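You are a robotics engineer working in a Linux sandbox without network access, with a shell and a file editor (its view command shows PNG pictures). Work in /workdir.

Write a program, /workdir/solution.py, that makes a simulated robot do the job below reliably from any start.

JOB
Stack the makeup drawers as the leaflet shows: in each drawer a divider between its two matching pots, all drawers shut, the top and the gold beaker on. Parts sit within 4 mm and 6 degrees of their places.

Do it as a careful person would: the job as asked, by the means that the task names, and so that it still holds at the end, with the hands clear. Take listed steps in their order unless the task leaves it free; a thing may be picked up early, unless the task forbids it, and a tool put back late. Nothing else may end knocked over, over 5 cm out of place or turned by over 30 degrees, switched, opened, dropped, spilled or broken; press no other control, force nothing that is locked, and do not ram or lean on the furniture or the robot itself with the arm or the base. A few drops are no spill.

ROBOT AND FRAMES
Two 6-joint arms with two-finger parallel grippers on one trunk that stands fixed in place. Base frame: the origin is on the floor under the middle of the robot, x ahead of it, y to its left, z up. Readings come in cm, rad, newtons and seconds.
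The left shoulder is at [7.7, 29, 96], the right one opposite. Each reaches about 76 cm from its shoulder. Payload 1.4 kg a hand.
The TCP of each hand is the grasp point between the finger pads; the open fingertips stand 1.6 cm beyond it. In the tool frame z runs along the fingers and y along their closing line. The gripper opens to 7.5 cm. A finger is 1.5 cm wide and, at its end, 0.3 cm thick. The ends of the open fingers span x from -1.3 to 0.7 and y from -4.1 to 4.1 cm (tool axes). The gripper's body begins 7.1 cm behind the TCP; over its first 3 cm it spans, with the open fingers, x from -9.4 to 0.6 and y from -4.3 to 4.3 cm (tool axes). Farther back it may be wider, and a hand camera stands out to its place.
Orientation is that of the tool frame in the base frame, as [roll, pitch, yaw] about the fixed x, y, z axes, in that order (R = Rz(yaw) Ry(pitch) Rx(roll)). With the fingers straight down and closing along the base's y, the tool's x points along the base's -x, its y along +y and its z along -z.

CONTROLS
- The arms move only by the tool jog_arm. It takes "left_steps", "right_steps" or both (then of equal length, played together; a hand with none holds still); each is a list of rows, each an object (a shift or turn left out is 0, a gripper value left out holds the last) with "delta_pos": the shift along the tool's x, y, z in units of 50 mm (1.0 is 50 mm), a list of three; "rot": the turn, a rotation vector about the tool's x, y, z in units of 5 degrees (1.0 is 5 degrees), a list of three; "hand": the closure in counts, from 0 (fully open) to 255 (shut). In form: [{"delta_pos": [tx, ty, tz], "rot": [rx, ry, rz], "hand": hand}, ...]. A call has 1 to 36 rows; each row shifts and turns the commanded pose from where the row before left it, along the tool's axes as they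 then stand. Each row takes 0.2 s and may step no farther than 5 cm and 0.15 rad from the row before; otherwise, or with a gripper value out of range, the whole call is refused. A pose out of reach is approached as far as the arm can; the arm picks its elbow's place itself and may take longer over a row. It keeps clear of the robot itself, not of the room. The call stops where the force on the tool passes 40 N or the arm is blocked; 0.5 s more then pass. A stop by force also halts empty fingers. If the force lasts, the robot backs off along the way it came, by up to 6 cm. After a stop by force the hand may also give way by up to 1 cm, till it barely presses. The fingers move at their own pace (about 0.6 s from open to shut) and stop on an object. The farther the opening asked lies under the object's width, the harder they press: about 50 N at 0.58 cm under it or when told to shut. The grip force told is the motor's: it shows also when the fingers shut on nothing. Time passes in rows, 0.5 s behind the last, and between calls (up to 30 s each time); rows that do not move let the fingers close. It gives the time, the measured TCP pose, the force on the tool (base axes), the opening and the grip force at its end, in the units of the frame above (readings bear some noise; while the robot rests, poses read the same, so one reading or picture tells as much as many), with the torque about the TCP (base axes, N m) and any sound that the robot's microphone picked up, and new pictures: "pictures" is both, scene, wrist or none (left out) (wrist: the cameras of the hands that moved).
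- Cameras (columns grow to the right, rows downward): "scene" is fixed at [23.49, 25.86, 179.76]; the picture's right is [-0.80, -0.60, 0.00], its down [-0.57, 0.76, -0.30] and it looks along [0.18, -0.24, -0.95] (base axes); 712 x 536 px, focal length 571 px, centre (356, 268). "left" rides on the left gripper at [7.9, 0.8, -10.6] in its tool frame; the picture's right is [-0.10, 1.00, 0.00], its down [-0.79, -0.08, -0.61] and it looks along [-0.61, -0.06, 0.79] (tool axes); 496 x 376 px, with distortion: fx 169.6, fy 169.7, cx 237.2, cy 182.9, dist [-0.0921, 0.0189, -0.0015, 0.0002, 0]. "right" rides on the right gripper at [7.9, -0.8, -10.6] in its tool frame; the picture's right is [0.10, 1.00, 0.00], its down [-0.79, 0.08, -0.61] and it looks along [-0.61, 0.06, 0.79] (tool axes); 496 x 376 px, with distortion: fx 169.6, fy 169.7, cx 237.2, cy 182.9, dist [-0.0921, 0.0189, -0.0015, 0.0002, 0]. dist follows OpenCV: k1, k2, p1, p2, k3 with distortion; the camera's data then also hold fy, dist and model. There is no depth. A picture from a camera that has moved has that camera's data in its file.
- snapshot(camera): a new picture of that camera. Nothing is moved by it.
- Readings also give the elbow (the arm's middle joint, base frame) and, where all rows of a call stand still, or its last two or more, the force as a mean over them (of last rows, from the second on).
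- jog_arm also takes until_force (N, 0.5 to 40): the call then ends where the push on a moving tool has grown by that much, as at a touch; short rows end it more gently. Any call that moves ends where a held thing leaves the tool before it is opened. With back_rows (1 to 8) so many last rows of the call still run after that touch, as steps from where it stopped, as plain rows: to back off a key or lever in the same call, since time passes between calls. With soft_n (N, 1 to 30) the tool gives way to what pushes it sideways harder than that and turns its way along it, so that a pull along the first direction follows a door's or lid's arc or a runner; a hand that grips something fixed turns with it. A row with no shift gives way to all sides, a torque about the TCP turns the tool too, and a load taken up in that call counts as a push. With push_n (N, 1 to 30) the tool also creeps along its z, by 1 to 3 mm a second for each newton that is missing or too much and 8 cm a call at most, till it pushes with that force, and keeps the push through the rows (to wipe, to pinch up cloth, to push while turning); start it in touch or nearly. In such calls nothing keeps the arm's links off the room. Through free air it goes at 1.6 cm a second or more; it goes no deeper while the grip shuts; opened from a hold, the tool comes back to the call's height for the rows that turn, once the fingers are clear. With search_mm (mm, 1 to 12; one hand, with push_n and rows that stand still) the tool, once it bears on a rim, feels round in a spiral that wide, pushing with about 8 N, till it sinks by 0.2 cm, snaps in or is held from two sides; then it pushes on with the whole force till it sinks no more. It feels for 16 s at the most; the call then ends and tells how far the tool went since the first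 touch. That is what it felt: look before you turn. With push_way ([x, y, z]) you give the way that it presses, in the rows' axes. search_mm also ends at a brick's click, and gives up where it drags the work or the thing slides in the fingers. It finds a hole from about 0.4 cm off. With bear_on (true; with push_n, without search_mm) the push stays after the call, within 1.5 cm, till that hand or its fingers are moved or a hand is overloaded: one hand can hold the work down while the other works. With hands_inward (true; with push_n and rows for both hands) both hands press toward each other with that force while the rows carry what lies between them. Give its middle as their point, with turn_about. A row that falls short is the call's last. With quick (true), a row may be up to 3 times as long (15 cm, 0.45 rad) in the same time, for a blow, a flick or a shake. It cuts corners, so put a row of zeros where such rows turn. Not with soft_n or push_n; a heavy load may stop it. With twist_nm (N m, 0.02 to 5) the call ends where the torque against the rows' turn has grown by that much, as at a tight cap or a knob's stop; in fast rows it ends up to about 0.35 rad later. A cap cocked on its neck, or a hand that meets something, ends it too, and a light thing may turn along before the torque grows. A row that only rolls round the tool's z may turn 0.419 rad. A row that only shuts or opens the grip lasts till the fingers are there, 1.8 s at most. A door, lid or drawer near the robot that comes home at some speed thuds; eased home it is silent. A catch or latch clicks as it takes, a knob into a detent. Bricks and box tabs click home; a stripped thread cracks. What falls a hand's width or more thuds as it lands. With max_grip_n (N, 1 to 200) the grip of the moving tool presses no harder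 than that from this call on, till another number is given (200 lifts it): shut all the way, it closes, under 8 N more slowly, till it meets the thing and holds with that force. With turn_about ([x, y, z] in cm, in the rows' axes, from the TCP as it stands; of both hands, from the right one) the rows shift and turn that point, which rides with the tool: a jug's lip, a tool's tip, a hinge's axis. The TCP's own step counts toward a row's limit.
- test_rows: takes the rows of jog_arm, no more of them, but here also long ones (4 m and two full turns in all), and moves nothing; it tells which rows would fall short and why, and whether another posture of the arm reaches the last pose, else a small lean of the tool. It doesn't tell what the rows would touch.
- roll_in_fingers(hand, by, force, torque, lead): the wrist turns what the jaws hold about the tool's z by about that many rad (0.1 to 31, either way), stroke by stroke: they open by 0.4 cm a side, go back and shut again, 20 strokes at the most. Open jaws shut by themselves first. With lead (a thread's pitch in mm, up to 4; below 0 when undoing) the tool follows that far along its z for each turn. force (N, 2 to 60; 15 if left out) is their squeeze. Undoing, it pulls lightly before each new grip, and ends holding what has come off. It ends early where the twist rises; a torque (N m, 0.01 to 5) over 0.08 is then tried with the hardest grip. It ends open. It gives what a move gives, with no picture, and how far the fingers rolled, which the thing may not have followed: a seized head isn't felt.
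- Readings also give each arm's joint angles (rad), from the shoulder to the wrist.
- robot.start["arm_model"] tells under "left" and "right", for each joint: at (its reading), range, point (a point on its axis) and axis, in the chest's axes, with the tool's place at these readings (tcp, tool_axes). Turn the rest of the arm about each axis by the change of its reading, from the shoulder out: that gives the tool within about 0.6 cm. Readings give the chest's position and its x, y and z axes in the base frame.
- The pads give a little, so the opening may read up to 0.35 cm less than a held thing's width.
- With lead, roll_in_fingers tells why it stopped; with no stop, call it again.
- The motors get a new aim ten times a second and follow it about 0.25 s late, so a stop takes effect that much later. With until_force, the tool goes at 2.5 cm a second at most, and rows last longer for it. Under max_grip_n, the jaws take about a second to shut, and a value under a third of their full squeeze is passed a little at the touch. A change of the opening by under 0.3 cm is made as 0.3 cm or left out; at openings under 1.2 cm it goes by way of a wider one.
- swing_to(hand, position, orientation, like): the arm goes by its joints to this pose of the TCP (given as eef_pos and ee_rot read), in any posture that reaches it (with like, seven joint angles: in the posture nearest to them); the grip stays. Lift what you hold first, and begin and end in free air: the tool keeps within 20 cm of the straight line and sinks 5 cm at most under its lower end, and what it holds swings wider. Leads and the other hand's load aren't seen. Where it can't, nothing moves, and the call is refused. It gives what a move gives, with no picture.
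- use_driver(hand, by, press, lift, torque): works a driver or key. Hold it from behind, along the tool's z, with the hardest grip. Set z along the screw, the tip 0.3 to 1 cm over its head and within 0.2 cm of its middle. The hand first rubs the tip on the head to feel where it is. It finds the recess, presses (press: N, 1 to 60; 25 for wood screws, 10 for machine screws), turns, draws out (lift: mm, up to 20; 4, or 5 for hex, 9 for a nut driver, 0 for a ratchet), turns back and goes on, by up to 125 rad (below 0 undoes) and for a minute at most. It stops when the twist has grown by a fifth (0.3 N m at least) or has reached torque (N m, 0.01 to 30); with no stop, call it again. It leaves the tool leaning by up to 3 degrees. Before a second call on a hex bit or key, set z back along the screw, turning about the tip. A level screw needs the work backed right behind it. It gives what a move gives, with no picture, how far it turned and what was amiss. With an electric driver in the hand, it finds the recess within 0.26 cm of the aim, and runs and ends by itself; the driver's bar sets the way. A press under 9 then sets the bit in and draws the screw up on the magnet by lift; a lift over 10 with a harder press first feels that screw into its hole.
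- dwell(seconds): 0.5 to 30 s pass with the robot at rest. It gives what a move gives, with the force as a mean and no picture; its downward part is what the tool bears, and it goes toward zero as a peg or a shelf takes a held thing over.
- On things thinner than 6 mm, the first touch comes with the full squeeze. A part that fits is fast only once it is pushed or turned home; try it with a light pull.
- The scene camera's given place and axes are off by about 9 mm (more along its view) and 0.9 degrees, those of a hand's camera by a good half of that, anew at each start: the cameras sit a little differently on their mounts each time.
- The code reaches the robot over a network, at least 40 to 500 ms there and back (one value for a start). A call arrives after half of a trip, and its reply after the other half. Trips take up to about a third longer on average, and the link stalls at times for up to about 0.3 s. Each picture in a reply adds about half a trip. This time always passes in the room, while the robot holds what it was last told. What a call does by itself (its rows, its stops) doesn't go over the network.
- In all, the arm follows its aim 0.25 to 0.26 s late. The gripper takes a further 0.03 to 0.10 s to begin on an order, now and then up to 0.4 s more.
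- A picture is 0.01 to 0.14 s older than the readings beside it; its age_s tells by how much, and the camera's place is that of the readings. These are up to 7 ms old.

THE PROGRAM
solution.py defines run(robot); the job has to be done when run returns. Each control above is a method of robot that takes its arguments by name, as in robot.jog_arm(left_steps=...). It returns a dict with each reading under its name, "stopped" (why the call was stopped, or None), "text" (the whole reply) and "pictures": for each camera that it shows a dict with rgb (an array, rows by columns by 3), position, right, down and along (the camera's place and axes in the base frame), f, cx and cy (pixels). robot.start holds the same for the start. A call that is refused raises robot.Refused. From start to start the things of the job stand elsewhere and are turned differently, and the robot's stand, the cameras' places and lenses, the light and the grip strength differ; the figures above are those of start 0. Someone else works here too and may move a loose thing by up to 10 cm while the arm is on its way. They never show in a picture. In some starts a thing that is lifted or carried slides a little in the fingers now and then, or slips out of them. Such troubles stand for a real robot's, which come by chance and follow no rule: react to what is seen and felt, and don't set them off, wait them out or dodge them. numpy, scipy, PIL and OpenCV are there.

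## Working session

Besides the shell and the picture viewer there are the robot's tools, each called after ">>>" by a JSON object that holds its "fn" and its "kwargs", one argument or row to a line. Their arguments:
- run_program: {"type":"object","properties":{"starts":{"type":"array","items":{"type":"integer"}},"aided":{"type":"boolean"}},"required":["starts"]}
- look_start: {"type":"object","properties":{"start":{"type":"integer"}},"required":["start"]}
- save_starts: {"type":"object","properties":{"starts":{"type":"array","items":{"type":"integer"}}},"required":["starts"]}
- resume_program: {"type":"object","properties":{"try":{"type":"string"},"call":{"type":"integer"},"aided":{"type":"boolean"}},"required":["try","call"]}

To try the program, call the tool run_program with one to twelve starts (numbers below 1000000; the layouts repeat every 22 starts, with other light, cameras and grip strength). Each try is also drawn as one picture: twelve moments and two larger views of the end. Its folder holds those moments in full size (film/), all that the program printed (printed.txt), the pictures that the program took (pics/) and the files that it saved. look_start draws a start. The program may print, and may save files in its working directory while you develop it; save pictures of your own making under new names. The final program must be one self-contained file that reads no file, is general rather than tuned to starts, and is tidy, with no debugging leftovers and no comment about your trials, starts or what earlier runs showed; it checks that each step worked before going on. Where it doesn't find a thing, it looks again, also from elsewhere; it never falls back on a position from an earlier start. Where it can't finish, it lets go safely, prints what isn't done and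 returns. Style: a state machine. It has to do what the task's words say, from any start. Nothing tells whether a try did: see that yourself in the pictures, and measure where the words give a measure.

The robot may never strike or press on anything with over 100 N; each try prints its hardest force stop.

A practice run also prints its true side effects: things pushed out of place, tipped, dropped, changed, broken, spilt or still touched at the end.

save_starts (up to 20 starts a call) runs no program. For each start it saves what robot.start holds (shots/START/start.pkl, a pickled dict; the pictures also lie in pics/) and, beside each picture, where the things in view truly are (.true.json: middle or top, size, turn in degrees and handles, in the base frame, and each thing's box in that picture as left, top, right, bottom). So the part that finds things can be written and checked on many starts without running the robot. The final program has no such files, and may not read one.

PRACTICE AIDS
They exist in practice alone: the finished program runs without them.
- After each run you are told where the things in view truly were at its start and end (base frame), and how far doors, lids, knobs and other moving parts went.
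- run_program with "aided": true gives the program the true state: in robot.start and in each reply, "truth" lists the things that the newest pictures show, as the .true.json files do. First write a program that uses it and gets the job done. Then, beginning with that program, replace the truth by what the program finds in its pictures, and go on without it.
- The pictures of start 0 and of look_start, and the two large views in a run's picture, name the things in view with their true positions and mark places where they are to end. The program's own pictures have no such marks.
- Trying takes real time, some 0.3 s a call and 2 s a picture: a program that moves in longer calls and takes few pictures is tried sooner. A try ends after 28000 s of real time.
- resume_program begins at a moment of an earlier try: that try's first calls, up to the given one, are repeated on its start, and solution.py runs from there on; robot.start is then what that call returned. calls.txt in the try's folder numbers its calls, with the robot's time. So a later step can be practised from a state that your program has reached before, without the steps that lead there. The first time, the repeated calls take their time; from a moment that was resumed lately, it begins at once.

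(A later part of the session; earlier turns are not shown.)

```bash
cd /workdir && cat src/d_world.py
```

```text
# ---------------------------------------------------------------------------------- what is where

DRAWER_COLOURS = ('yellow', 'blue', 'pink')
TABLE_GRID = np.stack(np.meshgrid(np.arange(12, 80, 0.5), np.arange(-66, 66, 0.5), MAT_TOP), -1).reshape(-1, 3)
GRID_SHAPE = (264, 136)
MAT_SIZE = np.array([34, 88])
ARM_REACH = 70
# How far a held part may move in the tool's frame between two pictures: as a rule, and at worst.
CREEP = spread((0.05, 0.01, 0.05), np.array([0.1, 0.6, 0.1]))
SLIP = spread((0.5, 0.1, 0.5), np.array([1, 10, 1]))
LEAN = spread(0, np.array([0, 5, 0]))
NO_MATCH = 0.08
GOOD_MATCH = 0.22
SURE_MATCH = 0.3
CLEAR_MATCH = 0.42
NEAR = 36
KNOB_AND_SIDES = np.array([patch(np.r_[-0.25, 0, 0.25] + x, (-5.2, -5, -4.8), 1.65) for x in (0, -1.3, 1.3)])
DRAWN_OUT = covariance(spread((0, 0.8, 0), 0))
MODEL_ERROR = covariance(spread(0.015, 0.1))


class Part:
    """A part of the job. Its pose is kept relative to its holder: an arm, the tower's base or the room."""

    def __init__(self, kind, colour, estimate):
        self.kind, self.colour, self.shape, self.estimate = kind, colour, SHAPES[kind], estimate
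        self.name = f'{colour} {kind}'
        self.patches = [(colour if name == 'own' else name, points) for name, points in self.shape.patches.items()]
        self.slot = estimate.add(np.zeros(6))
        self.holder = self.rest = self.fell_from = None
        self.facing = self.merit = 0.0
        self.seated, self.mirages = False, []

    @property
    def found(self):
        return self.rest is not None

    @property
    def loose(self):
        return not self.holder and not self.seated

    @property
    def doubtful(self):
        """Whether it is loose, and no near picture shows it clearly."""
        return self.loose and self.merit < CLEAR_MATCH

    @property
    def relative(self):
        return self.rest @ from_twist(self.estimate.mean[self.slot])

    @property
    def pose(self):
        return self.locate()[0]

    def locate(self):
        T, jacobian = self.holder.locate() if self.holder else (np.eye(4), np.zeros((6, len(self.estimate.mean))))
        T = T @ self.relative
        jacobian[:, self.slot] = adjoint(T)
        return T, jacobian

    def put(self, T, sd, holder=None):
        self.holder, self.rest = holder, inverse(holder.locate()[0]) @ T if holder else T
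        self.estimate.reset(self.slot, sd)

    def forget(self):
        self.holder, self.rest, self.merit = None, None, 0.0

    def lose_sight(self):
        """Forgets a part on the table. One that was on the tower is suspected there, in any attitude."""
        if self.holder:
            self.fell_from, self.merit = self.pose, 0.0
            self.put(self.pose, spread(0.5, 4))
        else:
            self.forget()

    def doubt(self, sd, frame=np.eye(4)):
        """Allows for an unseen move, with standard deviations in a frame on the part."""
        self.estimate.fade(self.slot, 1, covariance(sd, frame))

    def relabel(self, angle):
        """Turns the part's own axes about its upright."""
        self.rest = self.rest @ pose(spin(Z, angle))
        self.estimate.remap(self.slot, adjoint(pose(spin(Z, -angle))))

    def turn_round(self):
        self.facing *= -1
        self.relabel(np.pi)


class World:
    """The parts, and how pictures improve what is known of them and of the cameras."""

    def __init__(self, robot):
        self.robot, self.estimate = robot, Filter()
        self.arms = [Arm(robot, side, self.estimate) for side in ('left', 'right')]
        self.scene_slot = self.estimate.add(spread((0.9, 0.9, 1.5), 0.9))
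        self.casts = {camera: [] for camera in ('scene', 'left', 'right')}
        self.scene_told = self.view(robot.start, 'scene').told
        self.mat_rays = np.zeros((0, 3))
        kinds = [('base', 'wood'), ('top', 'wood'), ('frame', 'wood'), ('frame', 'wood')]
        kinds += [('drawer', colour) for colour in DRAWER_COLOURS] + [('beaker', 'gold')]
        kinds += [('pot', colour) for colour in DRAWER_COLOURS * 2] + [('rack', 'black')] + [('divider', 'white')] * 3
        self.parts = [Part(kind, colour, self.estimate) for kind, colour in kinds]
        self.base, self.rack = self.parts[0], self.parts[-4]

    def known(self):
        return [part for part in self.parts if part.found]

    def view(self, reply, camera):
        return View(reply['pictures'][camera], self.casts[camera])

    def scene_camera(self):
        T = self.scene_told @ from_twist(self.estimate.mean[self.scene_slot])
        return T, self.estimate.jacobian(self.scene_slot, adjoint(T))

    # The mat

    def mat(self):
        """The pose and the size of as much of the mat as has been seen."""
        eye = self.scene_camera()[0]
        rays = self.mat_rays @ eye[:3, :3].T
        rim = eye[:2, 3] + rays[:, :2] * (MAT_TOP - eye[2, 3]) / rays[:, 2:]
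        middle, size, angle = cv2.minAreaRect(rim.astype(np.float32)) if len(rim) else ((45, 0), (0, 0), 0)
        quarters = round(angle / 90)
        return pose(spin(Z, (angle - 90 * quarters) * DEG), (*middle, 0)), np.roll(size, quarters)

    def find_mat(self, view, eye, reach=np.inf):
        """Adds to the mat's outline while that is too small. It is kept as rays of the scene camera."""
        if (self.mat()[1] > 0.97 * MAT_SIZE).all():
            return
        local = carry(inverse(eye), TABLE_GRID)
        green = view.shows(local) & view.has_colour('green', local) & (length(local) < reach)
        green = cv2.morphologyEx(green.reshape(GRID_SHAPE).astype(np.uint8), cv2.MORPH_OPEN, np.ones((3, 3)))
        _, labels, stats, _ = cv2.connectedComponentsWithStats(green)
        pieces = [i for i in range(1, len(stats)) if stats[i, 4] > max(0.05 * stats[1:, 4].max(), 200)]
        points = TABLE_GRID[np.isin(labels, pieces).ravel() & self.near_mat(TABLE_GRID, 3)]
        if len(points):
            rim = points[cv2.convexHull(points[:, :2].astype(np.float32), returnPoints=False).ravel()]
            self.mat_rays = np.vstack([self.mat_rays, carry(inverse(self.scene_camera()[0]), rim)])

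    def on_mat(self, shape, T, margin):
        """Whether the whole foot of a shape stands on the mat, for one pose or for each of many."""
        mat, size = self.mat()
        return (np.abs(carry(inverse(mat) @ T, shape.foot)[..., :2]) < size / 2 - margin).all((-1, -2))

    def near_mat(self, points, margin):
        """Which points lie within a margin of the mat, or of where the unseen rest of it may be."""
        mat, size = self.mat()
        return (np.abs(carry(inverse(mat), points)[:, :2]) < np.maximum(size, MAT_SIZE) - size / 2 + margin).all(1)

    def racked(self, part, T):
        return (part.kind == 'divider' and self.rack.found
                and (np.abs((inverse(self.rack.pose) @ T)[:2, 3]) < (5, 1.5)).all())

    def lay(self, part, T, sd, turn_sd):
        """Notes a part as standing near T: level if it is all on the mat, else perhaps over the mat's edge."""
        level, racked = self.on_mat(part.shape, T, 0.3), self.racked(part, T)
        foot = MAT_TOP + 0.4 * racked - 0.3 * (not level)
        height, tilt = (0.04, 0.25) if level else (0.3, 4)
        part.put(pose(spin(Z, yaw_of(T)), (*T[:2, 3], foot)), spread((sd, sd, height), np.r_[tilt, tilt, turn_sd]))
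        part.doubt(racked * LEAN)

    # Following parts by their edges

    def in_sight(self, view, eye, part, T, points=None):
        """Which of a part's points, by default those on its edges, a camera can see if the part stands at T."""
        shape, viewpoint = part.shape, (inverse(T) @ eye)[:3, 3]
        points, seen = (shape.points, shape.edges_from(viewpoint)) if points is None else (points, True)
        seen = seen & view.shows(carry(inverse(eye) @ T, points)) & ~shape.hides(points, viewpoint, -0.02)
        for other in self.known():
            if other is not part and seen.any():
                back = inverse(other.pose)
                if length((back @ T)[:3, 3]) < 24:
                    seen[seen] = ~other.shape.hides(carry(back @ T, points[seen]), (back @ eye)[:3, 3], 0.03)
        return seen

    def colour_share(self, view, eye, part, T):
        """How far the part shows the colours that it should have. Its own colour counts the most."""
        result = 1.0
        for (colour, points), least in zip(part.patches, (0.25,) if part.holder else (0.25, 0.45)):
            rays = (inverse(T) @ eye)[:3, 3] - points
            points = points[self.in_sight(view, eye, part, T, points + 0.05 * Z) & (rays[:, 2] > 0.3 * length(rays))]
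            if len(points) > 2:
                share = view.has_colour(colour, carry(inverse(eye) @ T, points)).mean()
                result *= min(1, least + 1.5 * (1 - least) * share)
        return result

    def relation(self, camera, part):
        """The part's pose in the camera's frame, with the Jacobian and covariance of its twist."""
        (eye, eye_jacobian), (T, jacobian) = camera(), part.locate()
        jacobian = adjoint(inverse(T)) @ (jacobian - eye_jacobian)
        return inverse(eye) @ T, jacobian, self.estimate.spread_of(jacobian) + MODEL_ERROR

    def fit(self, view, eye, part, T, cov, glimpse=False):
        """Looks for the part near the pose T. Returns its twist from there, the covariance and a merit.

        Returns None if too little of it is in sight. A glimpse counts on request, if it matches well.
        """
        shape, relative = part.shape, inverse(eye) @ T
        fewest = FEWEST_POINTS if glimpse else shape.fewest
        seen = self.in_sight(view, eye, part, T)
        if seen.sum() < fewest:
            return None
        twist = view.seek(relative, shape.points[seen], shape.directions[seen], cov)
        if length(twist) > 0.2:
            seen = self.in_sight(view, eye, part, T @ from_twist(twist))
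        if seen.sum() < fewest:
            return None
        points, directions = shape.points[seen], shape.directions[seen]
        twist, after = view.refine(relative, points, directions, cov, twist)
        relative = relative @ from_twist(twist)
        points, directions = carry(relative, points), directions @ relative[:3, :3].T
        merit = view.edge_score(points, view.edge_bins(points, directions), EDGE_BLURS[-1])
        merit *= self.colour_share(view, eye, part, eye @ relative)
        return (twist, after, merit) if seen.sum() >= shape.fewest or merit > SURE_MATCH else None

    def knob_evidence(self, view, eye, part, T):
        """From -1 to 1, how clearly a drawer at T shows a brass knob that stands out. 0 if that place is hidden."""
        if not self.in_sight(view, eye, part, T, np.vstack(KNOB_AND_SIDES[1:]) - 0.3 * Z).all():
            return 0
        points = carry(inverse(eye) @ T, KNOB_AND_SIDES)
        knob, *sides = (view.tints(group).mean(0) for group in points)
        contrast = length(sides - knob).min()
        return np.clip((contrast - 0.13) / 0.1, -1, float(view.has_colour('brass', points[0]).any()))

    def front_evidence(self, view, eye, part, T, merit):
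        """How much a picture speaks for the part standing at T, and not the other way round."""
        reverse = T @ pose(spin(Z, np.pi))
        if part.kind == 'drawer':
            knobs = self.knob_evidence(view, eye, part, T) - self.knob_evidence(view, eye, part, reverse)
            return 0.2 * knobs * (merit > SURE_MATCH)
        result = self.fit(view, eye, part, reverse, covariance(spread(0.1, 1)))
        return merit - result[2] if result and max(merit, result[2]) > SURE_MATCH else 0

    def follow(self, view, camera, part):
        """Improves the estimates by one part in one picture. Returns how well it matched, None if not in sight."""
        _, jacobian, cov = self.relation(camera, part)
        result = self.fit(view, camera()[0], part, part.pose, cov, glimpse=True)
        if result is None:
            return None
        twist, after, merit = result
        if part.shape.turns == 1 and part.loose and part.facing < 0.5:
            part.facing += self.front_evidence(view, camera()[0], part, part.pose @ from_twist(twist), merit)
            if part.facing < -0.05:
                part.turn_round()
                return self.follow(view, camera, part)
        if merit > GOOD_MATCH:
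            self.estimate.absorb(jacobian, cov, twist, after)
        part.merit = max(merit, part.merit - 0.1) if merit > GOOD_MATCH else merit
        return merit

    def align(self, view, camera):
        """Roughly corrects a camera's pose by all standing parts at once."""
        eye = camera()[0]
        sight = [(part, self.in_sight(view, eye, part, part.pose)) for part in self.known()
                 if not isinstance(part.holder, Arm) and length(part.pose[:3, 3] - eye[:3, 3]) < 48]
        if sum(seen.sum() for _, seen in sight) < 100:
            return
        anchor = max(sight, key=lambda pair: pair[1].sum())[0]
        relative, jacobian, cov = self.relation(camera, anchor)
        if np.trace(cov[:3, :3]) < 0.45 ** 2:
            return
        moves = [(inverse(anchor.pose) @ part.pose, part.shape, seen) for part, seen in sight]
        points = np.vstack([carry(T, shape.points[seen]) for T, shape, seen in moves])
        directions = np.vstack([shape.directions[seen] @ T[:3, :3].T for T, shape, seen in moves])
        twist = view.seek(relative, points, directions, cov)
        after = np.linalg.inv(np.linalg.inv(cov) + np.diag(spread(0.25, 0.8) ** -2))
        self.estimate.absorb(jacobian, cov, twist, after)

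    def hand_view(self, arm, reply):
        """The picture of an arm's camera, with the gripper left out."""
        view = self.view(reply, arm.side)
        to_eye = inverse(arm.camera()[0]) @ arm.tool
        for piece in (FINGER[:2], FINGER[1:]):
            for finger in fingers(piece.reshape(-1, 3), arm.opening):
                view.cover(carry(to_eye, finger))
        view.cover(carry(to_eye, np.array([(x, y, z) for x, y in oblong(3.2, 6.2, (-2.2, 0)) for z in (-5.4, -16)])))
        return view

    def find_fingers(self, arm, reply):
        """Measures where the camera sits on the gripper by the outline of the open fingers."""
        view = self.view(reply, arm.side)
        share = np.linspace(0.03, 0.97, 14)[:, None, None]
        starts, ends = FINGER[[0, 0, 1, 1], [1, 3, 1, 3]], FINGER[[1, 1, 2, 2], [1, 3, 1, 3]]
        points = fingers((starts + (ends - starts) * share).reshape(-1, 3), arm.opening).reshape(-1, 3)
        directions = fingers(np.tile(ends - starts, (len(share), 1)), 0).reshape(-1, 3)
        directions /= length(directions)[:, None]
        (eye, eye_jacobian), (tool, jacobian) = arm.camera(), arm.locate()
        jacobian = adjoint(inverse(tool)) @ (jacobian - eye_jacobian)
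        cov, relative = self.estimate.spread_of(jacobian) + covariance(spread(0.04, 0.01)), inverse(eye) @ tool
        twist, after = view.refine(relative, points, directions, cov, view.seek(relative, points, directions, cov))
        self.estimate.absorb(jacobian, cov, twist, after)

    def observe(self, view, camera):
        """Follows all parts that a picture shows, the nearest first. Returns how well each matched."""
        self.align(view, camera)
        eye = camera()[0][:3, 3]
        near = sorted(self.known(), key=lambda part: length(part.pose[:3, 3] - eye) - part.shape.size[0])
        merits = {part: self.follow(view, camera, part) for part in near if length(part.pose[:3, 3] - eye) < NEAR}
        self.drop_doubles()
        return merits

    def drop_doubles(self):
        """Forgets the less certain of two loose parts that are thought to be in one place."""
        loose = sorted((part for part in self.known() if part.loose), key=lambda part: part.merit)
        for weak, strong in itertools.combinations(loose, 2):
            if weak.found and weak.colour == strong.colour and length((weak.pose - strong.pose)[:3, 3]) < 3:
                weak.forget()

    def look(self, arm, reply):
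        """Takes in the picture that came with a move. Returns it, and how well each part matched."""
        view, held = self.hand_view(arm, reply), arm.held
        if held:
            held.doubt(CREEP, inverse(held.relative))
        if held and held.kind == 'divider':
            self.check_divider(view, arm.camera()[0], held)
        merits = self.observe(view, arm.camera)
        if held and not self.shows_little(held) and (merits[held] or 0) < CLEAR_MATCH:
            self.check_load(view, arm.camera, held, merits[held] or 0)
        for part, merit in merits.items():
            if part.kind == 'drawer' and part.seated and merit is not None and merit < CLEAR_MATCH:
                self.check_drawer(view, arm.camera, part, merit)
        return view, merits

    def shows_little(self, load):
        """Whether a held part shows too little outline to tell a slide by, as a pot does once it is in a drawer."""
        drawers = [(part.shape, part.pose) for part in self.known() if part.kind == 'drawer']
        sunk = overlap(carry(load.pose, load.shape.foot), drawers, 1.2) > 1
        return load.kind == 'divider' or load.kind == 'pot' and sunk

    def check_load(self, view, camera, part, merit):
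        """Notes a held part as having slid in the fingers, as long as the picture matches clearly better that way."""
        for _ in range(3):
            slide = covariance(SLIP, inverse(part.relative))
            result = self.fit(view, camera()[0], part, part.pose, self.relation(camera, part)[2] + slide, glimpse=True)
            slid = result and result[2] > max(merit + 0.1, GOOD_MATCH)
            if slid or merit < GOOD_MATCH:
                part.doubt(SLIP, inverse(part.relative))
            if not slid:
                return
            self.estimate.absorb(*self.relation(camera, part)[1:], *result[:2])
            merit = result[2]

    def check_divider(self, view, eye, divider):
        """A held divider is seen edge-on. Notes it as having slid, if its near end stops short or runs on."""
        relative = inverse(eye) @ divider.pose
        tip, drops = np.sign(inverse(relative)[1, 3]) * 3.58 * Y, np.arange(-1.3, 1.5, 0.03)
        tints = view.tints(carry(relative, tip - np.outer(drops, Z)))
        change = length(tints - np.median(tints[:10], axis=0))
        contrast = change[np.argmax(change > 0.1):][:12].max()
        drop = drops[np.argmax(change > contrast / 2)]
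        if contrast > 0.22 and abs(drop) > 0.3 and self.in_sight(view, eye, divider, divider.pose, [tip] - 0.3 * Z):
            slopes = view.pixel_jacobian(relative, tip[None])[0, :, 1:3]
            slopes = slopes[:, 1] @ slopes
            weights = slopes * np.square([0.1, 0.35])
            divider.rest = divider.rest @ shift(0, *-drop * slopes[1] * weights / (weights @ slopes))

    def check_drawer(self, view, camera, drawer, merit):
        """Notes a seated drawer as having slid, if a picture from above matches clearly better that way."""
        eye, T = camera()[0], drawer.pose
        if (eye - T)[2, 3] > 0.75 * length((eye - T)[:3, 3]):
            result = self.fit(view, eye, drawer, T, self.relation(camera, drawer)[2] + DRAWN_OUT)
            if result and abs(result[0][1]) > 0.3 and result[2] > max(merit + 0.12, CLEAR_MATCH):
                along = min(result[0][1], DRAWER_SHUT - drawer.relative[1, 3])
                drawer.put(T @ shift(y=along), spread((0.03, 0.05, 0.02), 0.2), self.base)

    # Finding parts anywhere on the table

    def free_places(self, view, eye, part):
        """The places on the table that show the part's colour and are not taken by another part."""
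        tops = carry(inverse(eye), TABLE_GRID + part.shape.patches['own'][0, 2] * Z)
        coloured = (view.shows(tops) & view.has_colour(part.colour, tops)).reshape(GRID_SHAPE).astype(np.float32)
        near = cv2.blur(coloured, (5, 5)).ravel() > (0.12 if part.kind == 'divider' else 0.4)
        places = TABLE_GRID[near & (length(tops) < 0.22 * view.focal[0] + 15)]
        places = places[np.min([length((places - arm.linkage.foot)[:, :2]) for arm in self.arms], 0) < ARM_REACH]
        # Black and white are too common around the mat to be looked for there.
        places = places[self.near_mat(places, -2 if part.colour in ('black', 'white') else 14)]
        far = length(places - eye[:3, 3]) > NEAR
        free = ~far | (length(places[:, None] - np.reshape(part.mirages, (-1, 3))) > 3).all(1)
        for other in self.known():
            if other is part or isinstance(other.holder, Arm) or {other.kind, part.kind} == {'rack', 'divider'}:
                continue
            beside = (np.abs(carry(inverse(other.pose), places)[:, :2]) > other.shape.size[:2] + 0.8).any(1)
            # Parts of one colour look alike from afar, so a near picture may take one for another.
            free &= beside | ~far & (other.doubtful and other.colour == part.colour and other.kind != part.kind)
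        return places[free]

    def free_slots(self, part):
        slots = [self.rack.pose @ shift(x, 0, 0.4) for x in RACK_SLOTS if self.rack.found and part.kind == 'divider']
        others = [other for other in self.known() if other.kind == 'divider' and other is not part]
        return [T for T in slots if all(length((other.pose - T)[:3, 3]) > 1.5 for other in others)]

    def standing_poses(self, view, eye, part):
        yaws = np.arange(0, 360 / part.shape.turns, 360 if part.shape.turns == ROUND else 7.5) * DEG
        return pose(spin(Z, yaws)[:, None], self.free_places(view, eye, part)).reshape(-1, 4, 4)

    def fallen_poses(self, view, part):
        """Random poses in which a part may have come to rest, leaning on others or lying on its side."""
        shape, count = part.shape, 40000
        xs, ys, tilts, yaws = view.random.normal(size=(4, count))
        lying = view.random.random(count) < (1 if shape.turns == ROUND else 0.4)
        yaws = yaw_of(part.fell_from) + yaws * np.where(lying, 180 if shape.turns == ROUND else 20, 12) * DEG
        axes = np.where(lying, 0, view.random.uniform(0, 2 * np.pi, count))
        tilts = np.where(lying, np.sign(tilts) * 90, 20 * tilts) * DEG
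        poses = pose(spin(Z, yaws + axes) @ spin(X, tilts) @ spin(Z, -axes),
                     part.fell_from[:3, 3] + np.c_[xs, ys, 0 * xs] * np.c_[2.5 + 4 * lying])
        others = [(other.shape, other.pose) for other in self.known()
                  if other is not part and length((other.pose - part.fell_from)[:2, 3]) < 20]
        hull = np.vstack([shape.underside, shape.foot + shape.size[2] * Z])
        return raised(poses, overlap(carry(poses, hull), others, 0.5))

    def guesses(self, view, eye, part, poses, lowest):
        """The few of the poses at which the picture shows the part's colours, and its edges above some height."""
        shape, to_eye = part.shape, inverse(eye)
        shares = [view.has_colour(colour, carry(to_eye @ poses, points)).mean(-1) for colour, points in part.patches]
        order = np.argsort(-sum(shares))
        order = order[shares[0][order] > 0.5][:8000]
        poses, share = poses[order], sum(shares)[order]
        upper = np.flatnonzero(shape.points[:, 2] >= lowest - 0.01)
        upper = upper[::len(upper) // 70 + 1]
        points = carry(to_eye @ poses, shape.points[upper])
        bins = view.edge_bins(points, shape.directions[upper] @ np.swapaxes((to_eye @ poses)[:, :3, :3], 1, 2))
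        poses = poses[np.argsort(-view.edge_score(points, bins, 2.5) - 0.4 * share)]
        best = []
        while len(poses) and len(best) < 8:
            best.append(poses[0])
            poses = poses[(length(poses[:, :3, 3] - poses[0, :3, 3]) > 2) | (poses[:, :3, 0] @ poses[0, :3, 0] < 0.8)]
        return best

    def best_match(self, view, eye, part, guesses, doubt=None):
        results = [(0, None)]
        for T in guesses:
            tilt = 1 if self.on_mat(part.shape, T, 0.3) else 4
            usual = spread((0.35, 0.35, 0.6), np.r_[tilt, tilt, 4]) + self.racked(part, T) * LEAN
            result = self.fit(view, eye, part, T, covariance(usual if doubt is None else doubt))
            if result:
                results.append((result[2], T @ from_twist(result[0])))
        return max(results, key=lambda result: result[0])

    def match_standing(self, view, eye, part):
        """The part's best match upright on the table. The rack counts as full until a divider has been found."""
        if part is self.rack and not any(other.kind == 'divider' for other in self.known()):
            part.shape = FULL_RACK
        poses, top = self.standing_poses(view, eye, part), part.shape.patches['own'][0, 2]
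        result = self.best_match(view, eye, part, self.guesses(view, eye, part, poses, top))
        part.shape = SHAPES[part.kind]
        return result

    def match_fallen(self, view, eye, part):
        """The part's best match in any attitude near where it left the hand, if it did."""
        if part.fell_from is None or length((part.fell_from - eye)[:3, 3]) > NEAR:
            return 0, None
        guesses = self.guesses(view, eye, part, self.fallen_poses(view, part), 0)
        return self.best_match(view, eye, part, guesses, spread(0.8, 6))

    def search(self, view, camera, part, anywhere=False):
        """Searches a picture for a part. Notes it where it matches better than where it was thought to be.

        Dividers are looked for in the rack, and anywhere else only on request.
        """
        eye, least = camera()[0], max(CLEAR_MATCH, part.merit + 0.05) if part.found else SURE_MATCH
        merit, T = self.best_match(view, eye, part, self.free_slots(part))
        if part.kind != 'divider' or anywhere and merit < least:
            least = max(least, CLEAR_MATCH * (part.kind == 'divider'))
            merit, T = self.match_standing(view, eye, part)
        fallen_match = self.match_fallen(view, eye, part)
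        fallen = fallen_match[0] > max(merit + 0.05, CLEAR_MATCH - 0.05)
        if fallen:
            merit, T = fallen_match
        if merit < least or self.in_sight(view, eye, part, T).sum() < FEWEST_POINTS:
            return False
        self.note_found(view, camera, part, T, merit, fallen)
        self.drop_doubles()
        return part.found

    def note_found(self, view, camera, part, T, merit, fallen):
        eye = camera()[0]
        seen = self.in_sight(view, eye, part, T)
        if fallen:
            part.put(T, spread(1, 5))
        else:
            self.lay(part, T, 2.5, 10)
        relative, jacobian, cov = self.relation(camera, part)
        points, directions = part.shape.points[seen], part.shape.directions[seen]
        twist, after = view.refine(relative, points, directions, cov, to_twist(inverse(part.pose) @ T))
        self.estimate.absorb(jacobian, cov, twist, after)
        # What was seen only from afar still has to be seen from near.
        part.merit = min(merit, 0.36 if length(T[:3, 3] - eye[:3, 3]) > NEAR else 1)
        part.facing = 0.5 * self.front_evidence(view, eye, part, T, merit) if part.shape.turns == 1 else 0.0
        if part.facing < 0:
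            part.turn_round()
```

```bash
cd /workdir && cat src/f_job.py
```

```text
# ---------------------------------------------------------------------------------- the job

MOST_SETBACKS = 12
MOST_MISSES = 5
MOST_GLANCES = 4
MOST_LOOKS = 16
SURVEY_POINTS = TABLE_GRID.reshape(*GRID_SHAPE, 3)[::10, ::10].reshape(-1, 3)


def misplacement(part, place):
    """How far the corners of a part's foot are beside their places, and how high above them."""
    offsets = carry(inverse(place) @ part.pose, part.shape.foot) - part.shape.foot
    beside = offsets.mean(0, keepdims=True) if part.shape.turns == ROUND else offsets
    return length(beside[:, :2]).max(), offsets[:, 2]


class Job:
    """The state machine. Each state is a method that returns the next one."""

    def __init__(self, robot):
        self.robot, self.world, self.steps = robot, World(robot), leaflet()
        self.planner = Planner(self.world, self.steps)
        self.step = self.plan = self.way = self.busy = self.empty_sag = None
        self.setbacks, self.fewest_undone, self.misses = 0, np.inf, []
        self.ending = False

    def run(self, state):
        while state:
            try:
                state = state()
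            except (Stopped, self.robot.Refused):
                state = self.recover

    def undone(self):
        return [step for step in self.steps if not step.done]

    def candidates(self):
        spare = [part for part in self.world.parts if part.name == self.step.name and not part.seated]
        return [self.step.part] if self.step.part else spare

    # Moves that end with a look

    def watch(self, arm, goals, **options):
        reply = arm.follow(goals, look=True, **options)
        if arm.held and not self.gripping():
            raise Stopped('the hand is empty')
        return self.world.look(arm, reply)

    def travel(self, arm, goal, **options):
        if self.busy not in (None, arm):
            self.park(self.busy)
        self.busy = arm
        if arm.astray:
            arm.realign()
        return self.watch(arm, self.planner.path(arm, goal), learn=0.7, **options)

    def adjust(self, arm, goal, step=1.0, **options):
        if length(to_twist(inverse(arm.tool) @ goal) / spread(12, 35)) > 1:
            raise Stopped('too far for a straight move')
        return self.watch(arm, line(arm.tool, goal, step, 0.05 * step), **options)

    def rise(self, arm, height, **options):
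        return self.adjust(arm, arm.highest(arm.tool, height), step=0.5, **options)

    def gripping(self):
        return max(self.plan.width - 0.45, 0.1) < self.plan.arm.opening < self.plan.width + 0.3

    def park(self, arm, **options):
        side = np.sign(arm.linkage.foot[1])
        goal = facing_down((20, 37 * side, 96), 25 * side, 12)
        reply = arm.follow(self.planner.path(arm, goal, 4), learn=0.7, **options)
        self.busy = None
        return reply

    # Searching

    def search_scene(self):
        if self.busy:
            self.park(self.busy)
        view = self.world.view(self.robot.snapshot(camera='scene'), 'scene')
        self.world.find_mat(view, self.world.scene_camera()[0])
        for part in self.world.parts:
            if not part.found:
                self.world.search(view, self.world.scene_camera, part)

    def search_in(self, arm, view, parts, wanted):
        for part in parts:
            if part.doubtful:
                self.world.search(view, arm.camera, part, anywhere=part in wanted)

    def search_table(self, wanted, fewest_looks=0):
        """Looks at the wanted parts from near, and at more and more of the mat while any of them is missing."""
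        self.search_scene()
        unseen, visited, looks = SURVEY_POINTS, [], dict.fromkeys(wanted, 0)
        while len(visited) < MOST_LOOKS:
            unseen = unseen[self.world.near_mat(unseen, 4)]
            unclear = [part for part in wanted if part.doubtful and looks[part] < 2]
            suspects, thorough = [part for part in unclear if part.found], len(visited) >= fewest_looks
            points = np.vstack([part.pose[:3, 3] + 2 * Z for part in suspects] + [unseen])
            lookout = self.planner.lookout(points, np.r_[[1] * len(suspects), [0.04] * len(unseen)], visited)
            if not lookout or thorough and not unclear:
                return
            arm, tool, shown = lookout
            view, _ = self.travel(arm, tool, opening=FULL_OPENING)
            self.world.find_mat(view, arm.camera()[0], NEAR)
            self.search_in(arm, view, self.world.parts, wanted if thorough else ())
            unseen, visited = unseen[~shown[len(suspects):]], visited + [tool[:3, 3]]
            for part in itertools.compress(suspects, shown):
                looks[part] += 1
                if looks[part] == 2 and part.found and part.merit < SURE_MATCH:
                    part.mirages.append(part.pose[:3, 3])
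                    part.forget()
            if not all(part.found for part in suspects):
                looks.update({part: 0 for part in suspects if not part.found})
                self.search_scene()

    def sight_part(self, move, goal, **options):
        """Moves, and finds the planned part anew. Tells whether it is where it was thought to be."""
        arm, part = self.plan.arm, self.plan.part
        expected, part.merit = part.pose, 0.0
        view, _ = move(arm, goal, **options)
        self.search_in(arm, view, [other for other in self.world.parts if other is part or not other.found], [part])
        if part.merit < GOOD_MATCH:
            return False
        angle, like = yaw_of(inverse(part.pose) @ expected), 2 * np.pi / part.shape.turns
        part.relabel(angle if part.shape.turns == ROUND else like * round(angle / like))
        return length(to_twist(inverse(expected) @ part.pose) / spread(1.5, 10)) < 1

    def tower_seen(self, merits):
        return any((merits.get(step.part) or 0) > SURE_MATCH for step in self.steps if step.done)

    def base_strayed(self):
        """Whether the base has been moved off its site while it was still empty."""
        return self.step is self.steps[1] and misplacement(self.world.base, self.planner.site)[0] > 3

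    # Where the part is to go

    @property
    def onto_mat(self):
        return self.plan.spot is not None or not self.step.support

    def target(self):
        return self.planner.goal(self.step) if self.plan.spot is None else self.plan.spot

    def tool_for(self, offset):
        """The tool pose that holds the part at an offset from its target."""
        return self.target() @ offset @ inverse(self.plan.part.relative)

    def hovering(self):
        return self.tool_for(raised(self.step.landing, self.step.hover))

    def offset(self):
        """The part's pose as seen from its target."""
        return inverse(self.target()) @ self.plan.part.pose

    def misplacement(self, offset=np.eye(4)):
        return misplacement(self.plan.part, self.target() @ offset)

    def home(self):
        """Whether the part is in its seat."""
        beside, heights = misplacement(self.plan.part, self.planner.goal(self.step))
        return beside < self.step.leeway and -1 < heights.mean() and heights.max() < self.step.headroom

    def steer(self, offset, tolerance):
        """Brings the part to an offset from its target by sight."""
        for attempt in range(5):
            self.adjust(self.plan.arm, self.tool_for(offset), step=0.5)
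            beside, heights = self.misplacement(offset)
            if self.plan.arm.borne or beside < tolerance + 0.02 * attempt and np.abs(heights).max() < 0.35:
                break

    def sink(self, offsets, circle, pace):
        """Lowers the part through offsets from its target, circling a little so that it finds its way in."""
        way = [raised(offsets[0], (self.offset() - offsets[0])[2, 3])]
        for offset in offsets:
            way += line(way[-1], offset, pace, pace / 4)
        rows = np.arange(len(way))
        radii, angles = circle * np.minimum(np.minimum(rows, rows[::-1]) / 2, 1), rows * np.pi / 3 + len(self.misses)
        twists = radii[:, None] * np.c_[np.cos(angles), np.sin(angles), np.zeros((len(rows), 3)), np.sin(0.6 * angles)]
        twists *= (1, 0.3 if self.step.kind == 'divider' else 1, 0, 0, 0, 0.06)
        self.watch(self.plan.arm, self.tool_for(np.array(way) @ from_twist(twists))[1:], learn=0)
        return self.misplacement()[1].max()

    # States

    def survey(self):
        for arm in self.world.arms:
            self.world.find_fingers(arm, self.robot.start)
            self.world.find_fingers(arm, self.park(arm, opening=FULL_OPENING, look=True))
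        self.search_table(self.world.parts, fewest_looks=8)
        return self.next_step if self.world.base.found and self.planner.choose_site() else self.give_up

    def next_step(self):
        undone = self.undone()
        if not undone:
            return self.finish
        if len(undone) < self.fewest_undone:
            self.setbacks, self.fewest_undone = 0, len(undone)
        if undone[0].kind in ('frame', 'top'):
            drawer = [step for step in self.steps if step.done and step.kind == 'drawer'][-1]
            drawer.part.seated = misplacement(drawer.part, self.planner.goal(drawer))[0] < drawer.leeway
        return self.choose_grip

    def choose_grip(self):
        if self.setbacks > MOST_SETBACKS:
            return self.give_up
        if self.base_strayed():
            self.world.base.seated = False
        self.step = self.undone()[0]
        if not self.step.support and self.setbacks and self.world.base.found:
            self.planner.choose_site()
        parts = [part for part in self.candidates() if part.found]
        self.plan = self.planner.transfer(self.step, parts) if parts else None
        if not self.plan:
            return self.find_again
        self.plan.part.relabel(self.plan.relabel)
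        self.plan.origin = self.plan.part.pose
        return self.approach

    def find_again(self):
        self.setbacks += 3
        for part in self.candidates():
            part.lose_sight()
        self.search_table(self.candidates())
        return self.choose_grip

    def approach(self):
        arm, part, grip = self.plan.arm, self.plan.part, self.plan.grip
        part.doubt(spread((0.3, 0.3, 0), np.array([0, 0, 2])) + self.world.racked(part, part.pose) * LEAN)
        there = self.sight_part(self.travel, raised(part.pose @ grip, PICK_LIFT),
                                opening=self.planner.opening(part, self.plan.width))
        merits = [part.merit]
        while there and len(merits) < 5:
            above = raised(part.pose @ grip, 3.4)
            if merits[1:] and length(to_twist(inverse(above) @ arm.tool) / spread((0.3, 0.25, 0.6), 2.5)) < 1:
                break
            there = self.sight_part(self.adjust, above)
            merits.append(part.merit)
        if max(merits) < SURE_MATCH or part.merit < GOOD_MATCH:
            self.planner.failed_picks[arm].append(self.plan.origin @ grip)
            return self.find_again
        if not there:
            self.setbacks += 0.5
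            return self.choose_grip
        stacked = part.kind in ('frame', 'top') and part.holder is self.world.base
        return self.check if stacked and self.home() else self.grasp

    def grasp(self):
        arm, part, grip = self.plan.arm, self.plan.part, self.plan.grip
        for _ in range(3):
            self.adjust(arm, part.pose @ grip, step=0.6, learn=0.15)
            if part.merit < NO_MATCH:
                self.setbacks += 1
                self.rise(arm, 4)
                return self.choose_grip
            error = to_twist(inverse(arm.tool) @ part.pose @ grip)
            if length(error / spread(1.5, 15)) > 1:
                return self.recover
            if length(error / spread((0.3, 0.2, 0.3), 2.5)) < 1:
                break
        else:
            return self.recover
        arm.grip(0, max_grip_n=self.plan.squeeze)
        if not self.gripping():
            arm.grip(self.planner.opening(part, self.plan.width))
            self.rise(arm, 4)
            return self.find_again
        # The pads centre the part between them, and leave its place along them as it is.
        error = to_twist(inverse(arm.tool) @ part.pose @ grip)
        part.put(arm.tool @ from_twist(error * (1, 0, 1, 0, 1, 0)) @ inverse(grip), np.zeros(6), arm)
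        part.doubt(spread((0.1, 0.07, 0.1), 1), grip)
        arm.held = self.step.part = part
        part.fell_from, self.empty_sag, self.misses = None, arm.sag, []
        beside, heights = self.misplacement()
        if self.step.kind == 'drawer' and not self.onto_mat and beside < 4 and heights.max() < self.step.headroom:
            return self.slide_shut
        return self.lift

    def lift(self):
        arm = self.plan.arm
        height = arm.tool[2, 3] + 3.5
        for _ in range(2):
            if arm.tool[2, 3] < height - 1.2:
                self.rise(arm, height - arm.tool[2, 3], learn=0.85)
        return self.bring

    def bring(self):
        arm = self.plan.arm
        if self.onto_mat:
            self.travel(arm, self.tool_for(shift(z=2)))
            return self.stand_on_mat
        if self.base_strayed() or not self.planner.can_seat(arm, self.step):
            return self.set_aside
        self.world.base.doubt(spread((0.1, 0.1, 0), np.array([0, 0, 0.5])))
        _, merits = self.travel(arm, arm.highest(self.hovering(), arm.held.shape.sway, 0.06))
        return self.line_up if self.tower_seen(merits) else self.find_tower

    def set_aside(self):
        """Takes the load to a free spot on the mat, where it can be gripped anew."""
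        self.setbacks += 2
        self.plan.spot = self.planner.spot_for_load(self.plan.arm, self.plan.origin)
        return self.let_go if self.plan.spot is None else self.bring

    def find_tower(self):
        """Looks past the load from other places."""
        arm, base, visited = self.plan.arm, self.world.base, []
        self.setbacks += 1
        view, _ = self.rise(arm, 1)
        while len(visited) < MOST_GLANCES:
            goal = self.planner.glance(arm, view, self.hovering(), visited)
            if goal is None:
                break
            visited.append(goal[:3, 3])
            view, merits = self.travel(arm, goal)
            if not self.tower_seen(merits):
                base.doubt(spread((0.7, 0.7, 0), np.array([0, 0, 4])))
                merits = self.world.observe(view, arm.camera)
            if self.tower_seen(merits):
                self.travel(arm, self.hovering())
                return self.line_up
            base.merit = 0.0
            if self.world.search(view, arm.camera, base) and self.setbacks <= MOST_SETBACKS:
                return self.bring
        return self.set_aside

    def stand_on_mat(self):
        self.adjust(self.plan.arm, self.tool_for(shift(z=0.9)), step=0.5)
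        self.sink([shift(z=-0.6)], 0, 0.15)
        return self.release

    def line_up(self):
        arm = self.plan.arm
        self.way = max(self.step.ways_in(self.misses), key=lambda way: arm.angles_for(self.tool_for(way))[1].min())
        if self.planner.can_seat(arm, self.step):
            self.steer(self.way[0], 0.13)
            if self.step.kind in ('frame', 'top', 'beaker'):
                self.steer(raised(self.way[0], -0.5), 0.07)
        if self.planner.can_seat(arm, self.step):
            return self.enter
        self.rise(arm, 2)
        return self.set_aside

    def enter(self):
        slotted = self.step.kind == 'divider'
        circle = 0.1 + 0.025 * len(self.misses) if slotted else 0.04 * len(self.misses[1:])
        inside = self.sink(self.way[1:], circle, 0.09) < 0.8 * self.step.mouth
        if inside and slotted:
            inside = self.sink([raised(self.step.landing, 0.8)], 0.03, 0.2) < 1.6
        return self.seat if inside else self.back_out

    def seat(self):
        step = self.step
        for _ in range(3 * (step.kind == 'pot')):
            self.steer(shift(z=0.4), 0.08)
            self.sink([shift(z=-0.05)], 0, 0.1)
            if self.misplacement()[0] < 0.16:
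                break
        for press in (0.3, 0.8, 1.5):
            if self.misplacement()[1].max() < step.headroom / 2:
                break
            self.sink([raised(step.landing, -press)], 0.08 * press, 0.25)
        if self.misplacement()[1].max() > step.headroom:
            return self.back_out
        return self.slide_shut if step.kind == 'drawer' else self.release

    def slide_shut(self):
        for press in (0.15, 0.35):
            self.adjust(self.plan.arm, self.tool_for(shift(0, press, -0.05)), step=0.15, learn=0)
            if self.offset()[1, 3] > -0.1:
                break
        return self.release

    def back_out(self):
        self.misses.append(self.offset())
        self.rise(self.plan.arm, self.step.mouth + 1.0 - self.misplacement()[1].min(), learn=0)
        if len(self.misses) < MOST_MISSES:
            return self.line_up
        self.planner.shun(self.step, self.plan.grip)
        below = self.step.support.part
        if self.step.kind in ('drawer', 'beaker') and below is not self.world.base:
            # The part below is still empty, and may have been knocked off its pins.
            below.seated = False
            below.doubt(spread((0.8, 0.8, 0.3), 4))
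        return self.set_aside

    def release(self):
        arm, part = self.plan.arm, self.plan.part
        resting = part.pose
        arm.held, arm.sag = None, self.empty_sag
        if self.onto_mat:
            self.world.lay(part, resting, 0.3, 2)
        else:
            part.put(resting, spread(0.12, 1.2), self.world.base)
        arm.grip(self.plan.width + 1.1)
        part.merit = 0.0
        self.rise(arm, 4, learn=0.7)
        return self.finish if self.ending else self.check

    def check(self):
        step, part = self.step, self.plan.part
        if part.merit < SURE_MATCH:
            part.doubt(spread(0.5, 4))
            self.rise(self.plan.arm, 2)
        if part.merit < GOOD_MATCH:
            return self.find_again
        if self.plan.spot is not None or step.support and not self.home():
            self.setbacks += 1
            return self.choose_grip
        if step.support:
            part.put(self.target(), spread((0.03, 0.008, 0.02), np.array([0.1, 0.1, 0.2])), self.world.base)
        part.seated = True
        return self.next_step

    def recover(self):
        """Backs off after a stop or a failed grip, and goes on from what the hand still holds."""
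        arm = self.busy
        self.setbacks += 1
        if arm and arm.held and not self.gripping():
            return self.find_dropped
        if self.setbacks > MOST_SETBACKS + 4:
            return self.let_go if arm and arm.held else self.report
        if arm:
            self.rise(arm, 4, learn=0)
        if self.ending or self.setbacks > MOST_SETBACKS:
            return self.give_up
        if not (arm and arm.held):
            if self.plan:
                self.planner.failed_picks[self.plan.arm].append(self.plan.origin @ self.plan.grip)
            return self.choose_grip if self.step else self.survey
        if self.onto_mat and self.misplacement()[0] < 6:
            self.planner.blocked_spots.append((arm.held.shape, self.target()))
            return self.set_aside
        return self.bring

    def find_dropped(self):
        arm, part = self.plan.arm, self.plan.part
        arm.held, arm.sag, part.fell_from = None, self.empty_sag, part.pose
        part.forget()
        view, _ = self.rise(arm, 5, opening=self.plan.width + 1.1)
        if not self.onto_mat:
            merit, T = self.world.best_match(view, arm.camera()[0], part, [self.target()])
            if merit > SURE_MATCH and length((T - self.target())[:3, 3]) < 1.5:
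                part.put(T, spread(0.12, 1.2), self.world.base)
                return self.check
        if not self.world.search(view, arm.camera, part, anywhere=True):
            self.world.lay(part, part.fell_from, 1, 5)
        if part.doubtful:
            self.search_table([part])
        return self.choose_grip

    def give_up(self):
        self.ending = True
        return self.set_aside if self.busy and self.busy.held else self.finish

    def let_go(self):
        """The last resort: lowers the load until it is borne, and opens the hand."""
        arm, self.ending = self.plan.arm, True
        part, arm.held = arm.held, None
        try:
            arm.play(line(arm.aim, raised(arm.aim, MAT_TOP - 1 - part.pose[2, 3]), 0.5), until_force=6)
        except Stopped:
            pass
        part.forget()
        arm.grip(self.plan.width + 1.1)
        self.rise(arm, 5)
        return self.finish

    def finish(self):
        self.ending = True
        if self.busy:
            self.park(self.busy)
        return self.report

    def report(self):
        if self.undone():
            print('Not done:', ', '.join(map(str, self.undone())))


def run(robot):
    job = Job(robot)
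    job.run(job.survey)
```

```bash
cd /workdir && cat dev/t_second.py; echo ------; cat dev/t_second2.py; echo ------; cat dev/replay.py; echo; cat dev/build.sh
```

```text
exec(open('/workdir/dev/lib.py').read())
def load(d,t):
    pic=dict(t['pic'],rgb=cv2.imread(f"{d}/v{t['n']:04d}.jpg")[...,::-1]); v=View(pic)
    v.covered=np.unpackbits(t['covered'])[:v.covered.size].reshape(v.covered.shape)
    w=World.__new__(World); w.estimate=Filter(); w.parts=[]; tower=[]
    B=[T for k,c,T,h in t['parts'] if k=='base' and not h]
    if not B: return None
    for k,c,T,h in t['parts']:
        p=Part(k,c,w.estimate); w.parts.append(p)
        if k=='base': p.put(T,np.zeros(6)); w.base=p; tower.append(p)
        elif not h and length((T-B[0])[:2,3])<5 and T[2,3]>75.6: p.put(T,np.zeros(6),w.base); tower.append(p)
        else: p.put(T,np.zeros(6))
    return w,v,t['eye'],tower
TIGHT=covariance(spread(.08,.3)); WIDE=covariance(spread((.8,.8,.25),np.array([.5,.5,2.])))
def edges(w,v,eye,tower):
    mv=[(inverse(w.base.pose)@p.pose,p.shape,w.in_sight(v,eye,p,p.pose)) for p in tower]
    return np.vstack([carry(T,s.points[m]) for T,s,m in mv]),np.vstack([s.directions[m]@T[:3,:3].T for T,s,m in mv])
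def joint(w,v,eye,tower,cov,seek):
    rest=w.base.rest; rel=inverse(eye)@w.base.pose; P,D=edges(w,v,eye,tower)
    if len(P)<30: return None
    tw=v.seek(rel,P,D,cov) if seek else np.zeros(6)
    w.base.rest=rest@from_twist(tw); P,D=edges(w,v,eye,tower); w.base.rest=rest
    if len(P)<30: return None
    tw,after=v.refine(rel,P,D,cov,tw); R=rel@from_twist(tw); Q=carry(R,P)
    return tw,v.edge_score(Q,v.edge_bins(Q,D@R[:3,:3].T),EDGE_BLURS[-1]),len(P)
def single(w,v,eye,tower,cov,p):
    r=w.fit(v,eye,p,p.pose,cov,glimpse=True); return r and (r[0],r[2])
if __name__=='__main__':
    rng=np.random.default_rng(0); out=[]
    for d in sorted(glob.glob(sys.argv[1])):
        tr,calls=pickle.load(open(d+'/trace.pkl','rb'))
        for t in tr:
            if t['tag'] not in sys.argv[3].split(','): continue
            L=load(d,t)
            if not L: continue
            w,v,eye,tower=L
            held=[(k,T) for k,c,T,h in t['parts'] if h]
            if not held or length((held[0][1]-w.base.pose)[:2,3])>5: continue
            rest=w.base.rest; row=dict(d=d[-3:],n=t['n'],kind=held[0][0])
            for name in ('true','off'):
                if name=='off':
                    a=rng.choice([0,np.pi,rng.uniform(0,6.28)]); w.base.rest=rest@shift(*rng.uniform(.7,1.4)*np.r_[np.cos(a),np.sin(a)])
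                    for _ in range(2):
                        r=joint(w,v,eye,tower,TIGHT*2,0)
                        if r: w.base.rest=w.base.rest@from_twist(r[0])
                err=lambda tw,p=w.base: length((p.pose@from_twist(tw))[:2,3]-(rest@inverse(w.base.pose)@p.pose)[:2,3])
                a,b=joint(w,v,eye,tower,TIGHT,0),joint(w,v,eye,tower,WIDE,1)
                row['J'+name]=a and b and (a[1],b[1],err(a[0]),err(b[0]),a[2])
                p=max(tower,key=lambda p:w.in_sight(v,eye,p,p.pose).sum())
                a,b=single(w,v,eye,tower,TIGHT,p),single(w,v,eye,tower,WIDE,p)
                row['S'+name]=a and b and (a[1],b[1],err(a[0],p),err(b[0],p),0)
            out.append(row)
    pickle.dump(out,open(sys.argv[2],'wb'))
------
import pickle,sys,numpy as np
np.set_printoptions(precision=2,suppress=True,linewidth=200)
out=[r for f in sys.argv[1:] for r in pickle.load(open(f,'rb'))]
print(len(out))
for m in 'JS':
    T=np.array([r[m+'true'] for r in out if r[m+'true']]); O=np.array([r[m+'off'] for r in out if r[m+'off']]); O=O[O[:,2]>.3]
    print(m,len(T),len(O),'true merit',np.percentile(T[:,0],[1,10,50]),'alias merit',np.percentile(O[:,0],[10,50,90,99,100]),'wide wrong at true',(T[:,3]>.3).sum(),'gain',np.sort((T[:,1]-T[:,0])[T[:,3]>.3])[-5:])
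    for g in (.04,.07,.1): print('  g',g,'false',((T[:,1]>T[:,0]+g)&(T[:,3]>.3)).sum(),'recovered',((O[:,1]>O[:,0]+g)&(O[:,3]<.3)).mean().round(3),'wrong jump',((O[:,1]>O[:,0]+g)&(O[:,3]>.3)).mean().round(3))
------
# replay.py RUN [srcdir]: feeds a run's saved pictures to the program again (with the logging harness) -> tmp/rp/log.txt
import sys,glob,os,json,pickle
RUN=glob.glob('/workdir/runs/'+sys.argv[1])[0]; SRC=sys.argv[2] if len(sys.argv)>2 else '/workdir/src'
for _f in sorted(glob.glob(SRC+'/*.py')): exec(compile(open(_f).read(),_f,'exec'))
DROPS=[]; STOPS=0
exec(open('/workdir/dev/harness.py').read()); STOP_AFTER=99; RESUME=''
class Mock:
    class Refused(Exception): pass
    def __init__(s):
        s.start=pickle.load(open('/workdir/shots/%s/start.pkl'%RUN.split('start')[-1],'rb'))
        s.files=[f for f in sorted(glob.glob(RUN+'/pics/*.json')) if '/000_' not in f and 'true' not in f]; s.state=dict(s.start)
        s.state.update(stopped=None,text='')
    def pic(s,cam):
        if not s.files: raise KeyboardInterrupt
        f=s.files.pop(0)
        if cam not in f.split('/')[-1]: LOG('OUT OF STEP',cam,f); raise KeyboardInterrupt
        d=json.load(open(f)); d['rgb']=cv2.imread(f[:-4]+'png')[...,::-1].copy(); _out.write(f.split('/')[-1][:3]); return d
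    def snapshot(s,camera): return dict(pictures={camera:s.pic(camera)})
    def jog_arm(s,**k):
        side='left' if 'left_steps' in k else 'right'; rows=k[side+'_steps']; arm=JOB.world.arms[side=='right']; r=s.state
        if 'hand' in rows[0]: r[side+'_width']=JOB.plan.width-.03 if rows[0]['hand']==255 else 7.5*(1-rows[0]['hand']/255)
        T=arm.reading if len(rows)==1 and 'hand' in rows[0] else arm.linkage.forward(arm.linkage.solve(arm.aim)[0]+arm.sag)[0]
        r['pictures']={}
        if k.get('pictures'):
            d=r['pictures'][side]=s.pic(side); u,_,v=np.linalg.svd(np.array([d['right'],d['down'],d['along']]).T)
            T=pose(u@v,d['position'])@inverse(arm.mount)
        r[side+'_eef_pos']=T[:3,3].round(2).tolist(); r[side+'_ee_rot']=Rotation.from_matrix(T[:3,:3]).as_euler('xyz').round(3).tolist(); r[side+'_contact_force']=[0,0,0]
        return dict(r)
    def swing_to(s,**k): return dict(s.state)
os.makedirs('/workdir/tmp/rp',exist_ok=True); os.chdir('/workdir/tmp/rp'); os.system('rm -f *')
run(Mock())

#!/bin/bash
# build.sh            -> final program;  build.sh dev [stop_after] [state.pkl] -> with the logging harness
cd /workdir; cat src/*.py > solution.py
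if [ "$1" = dev ]; then echo "DROPS = '$DROPS'.split(); STOPS = ${STOPS:-0}" >> solution.py; cat dev/harness.py >> solution.py; echo "STOP_AFTER = ${2:-99}; RESUME = '${3}'" >> solution.py; fi
python -c "import solution"
```

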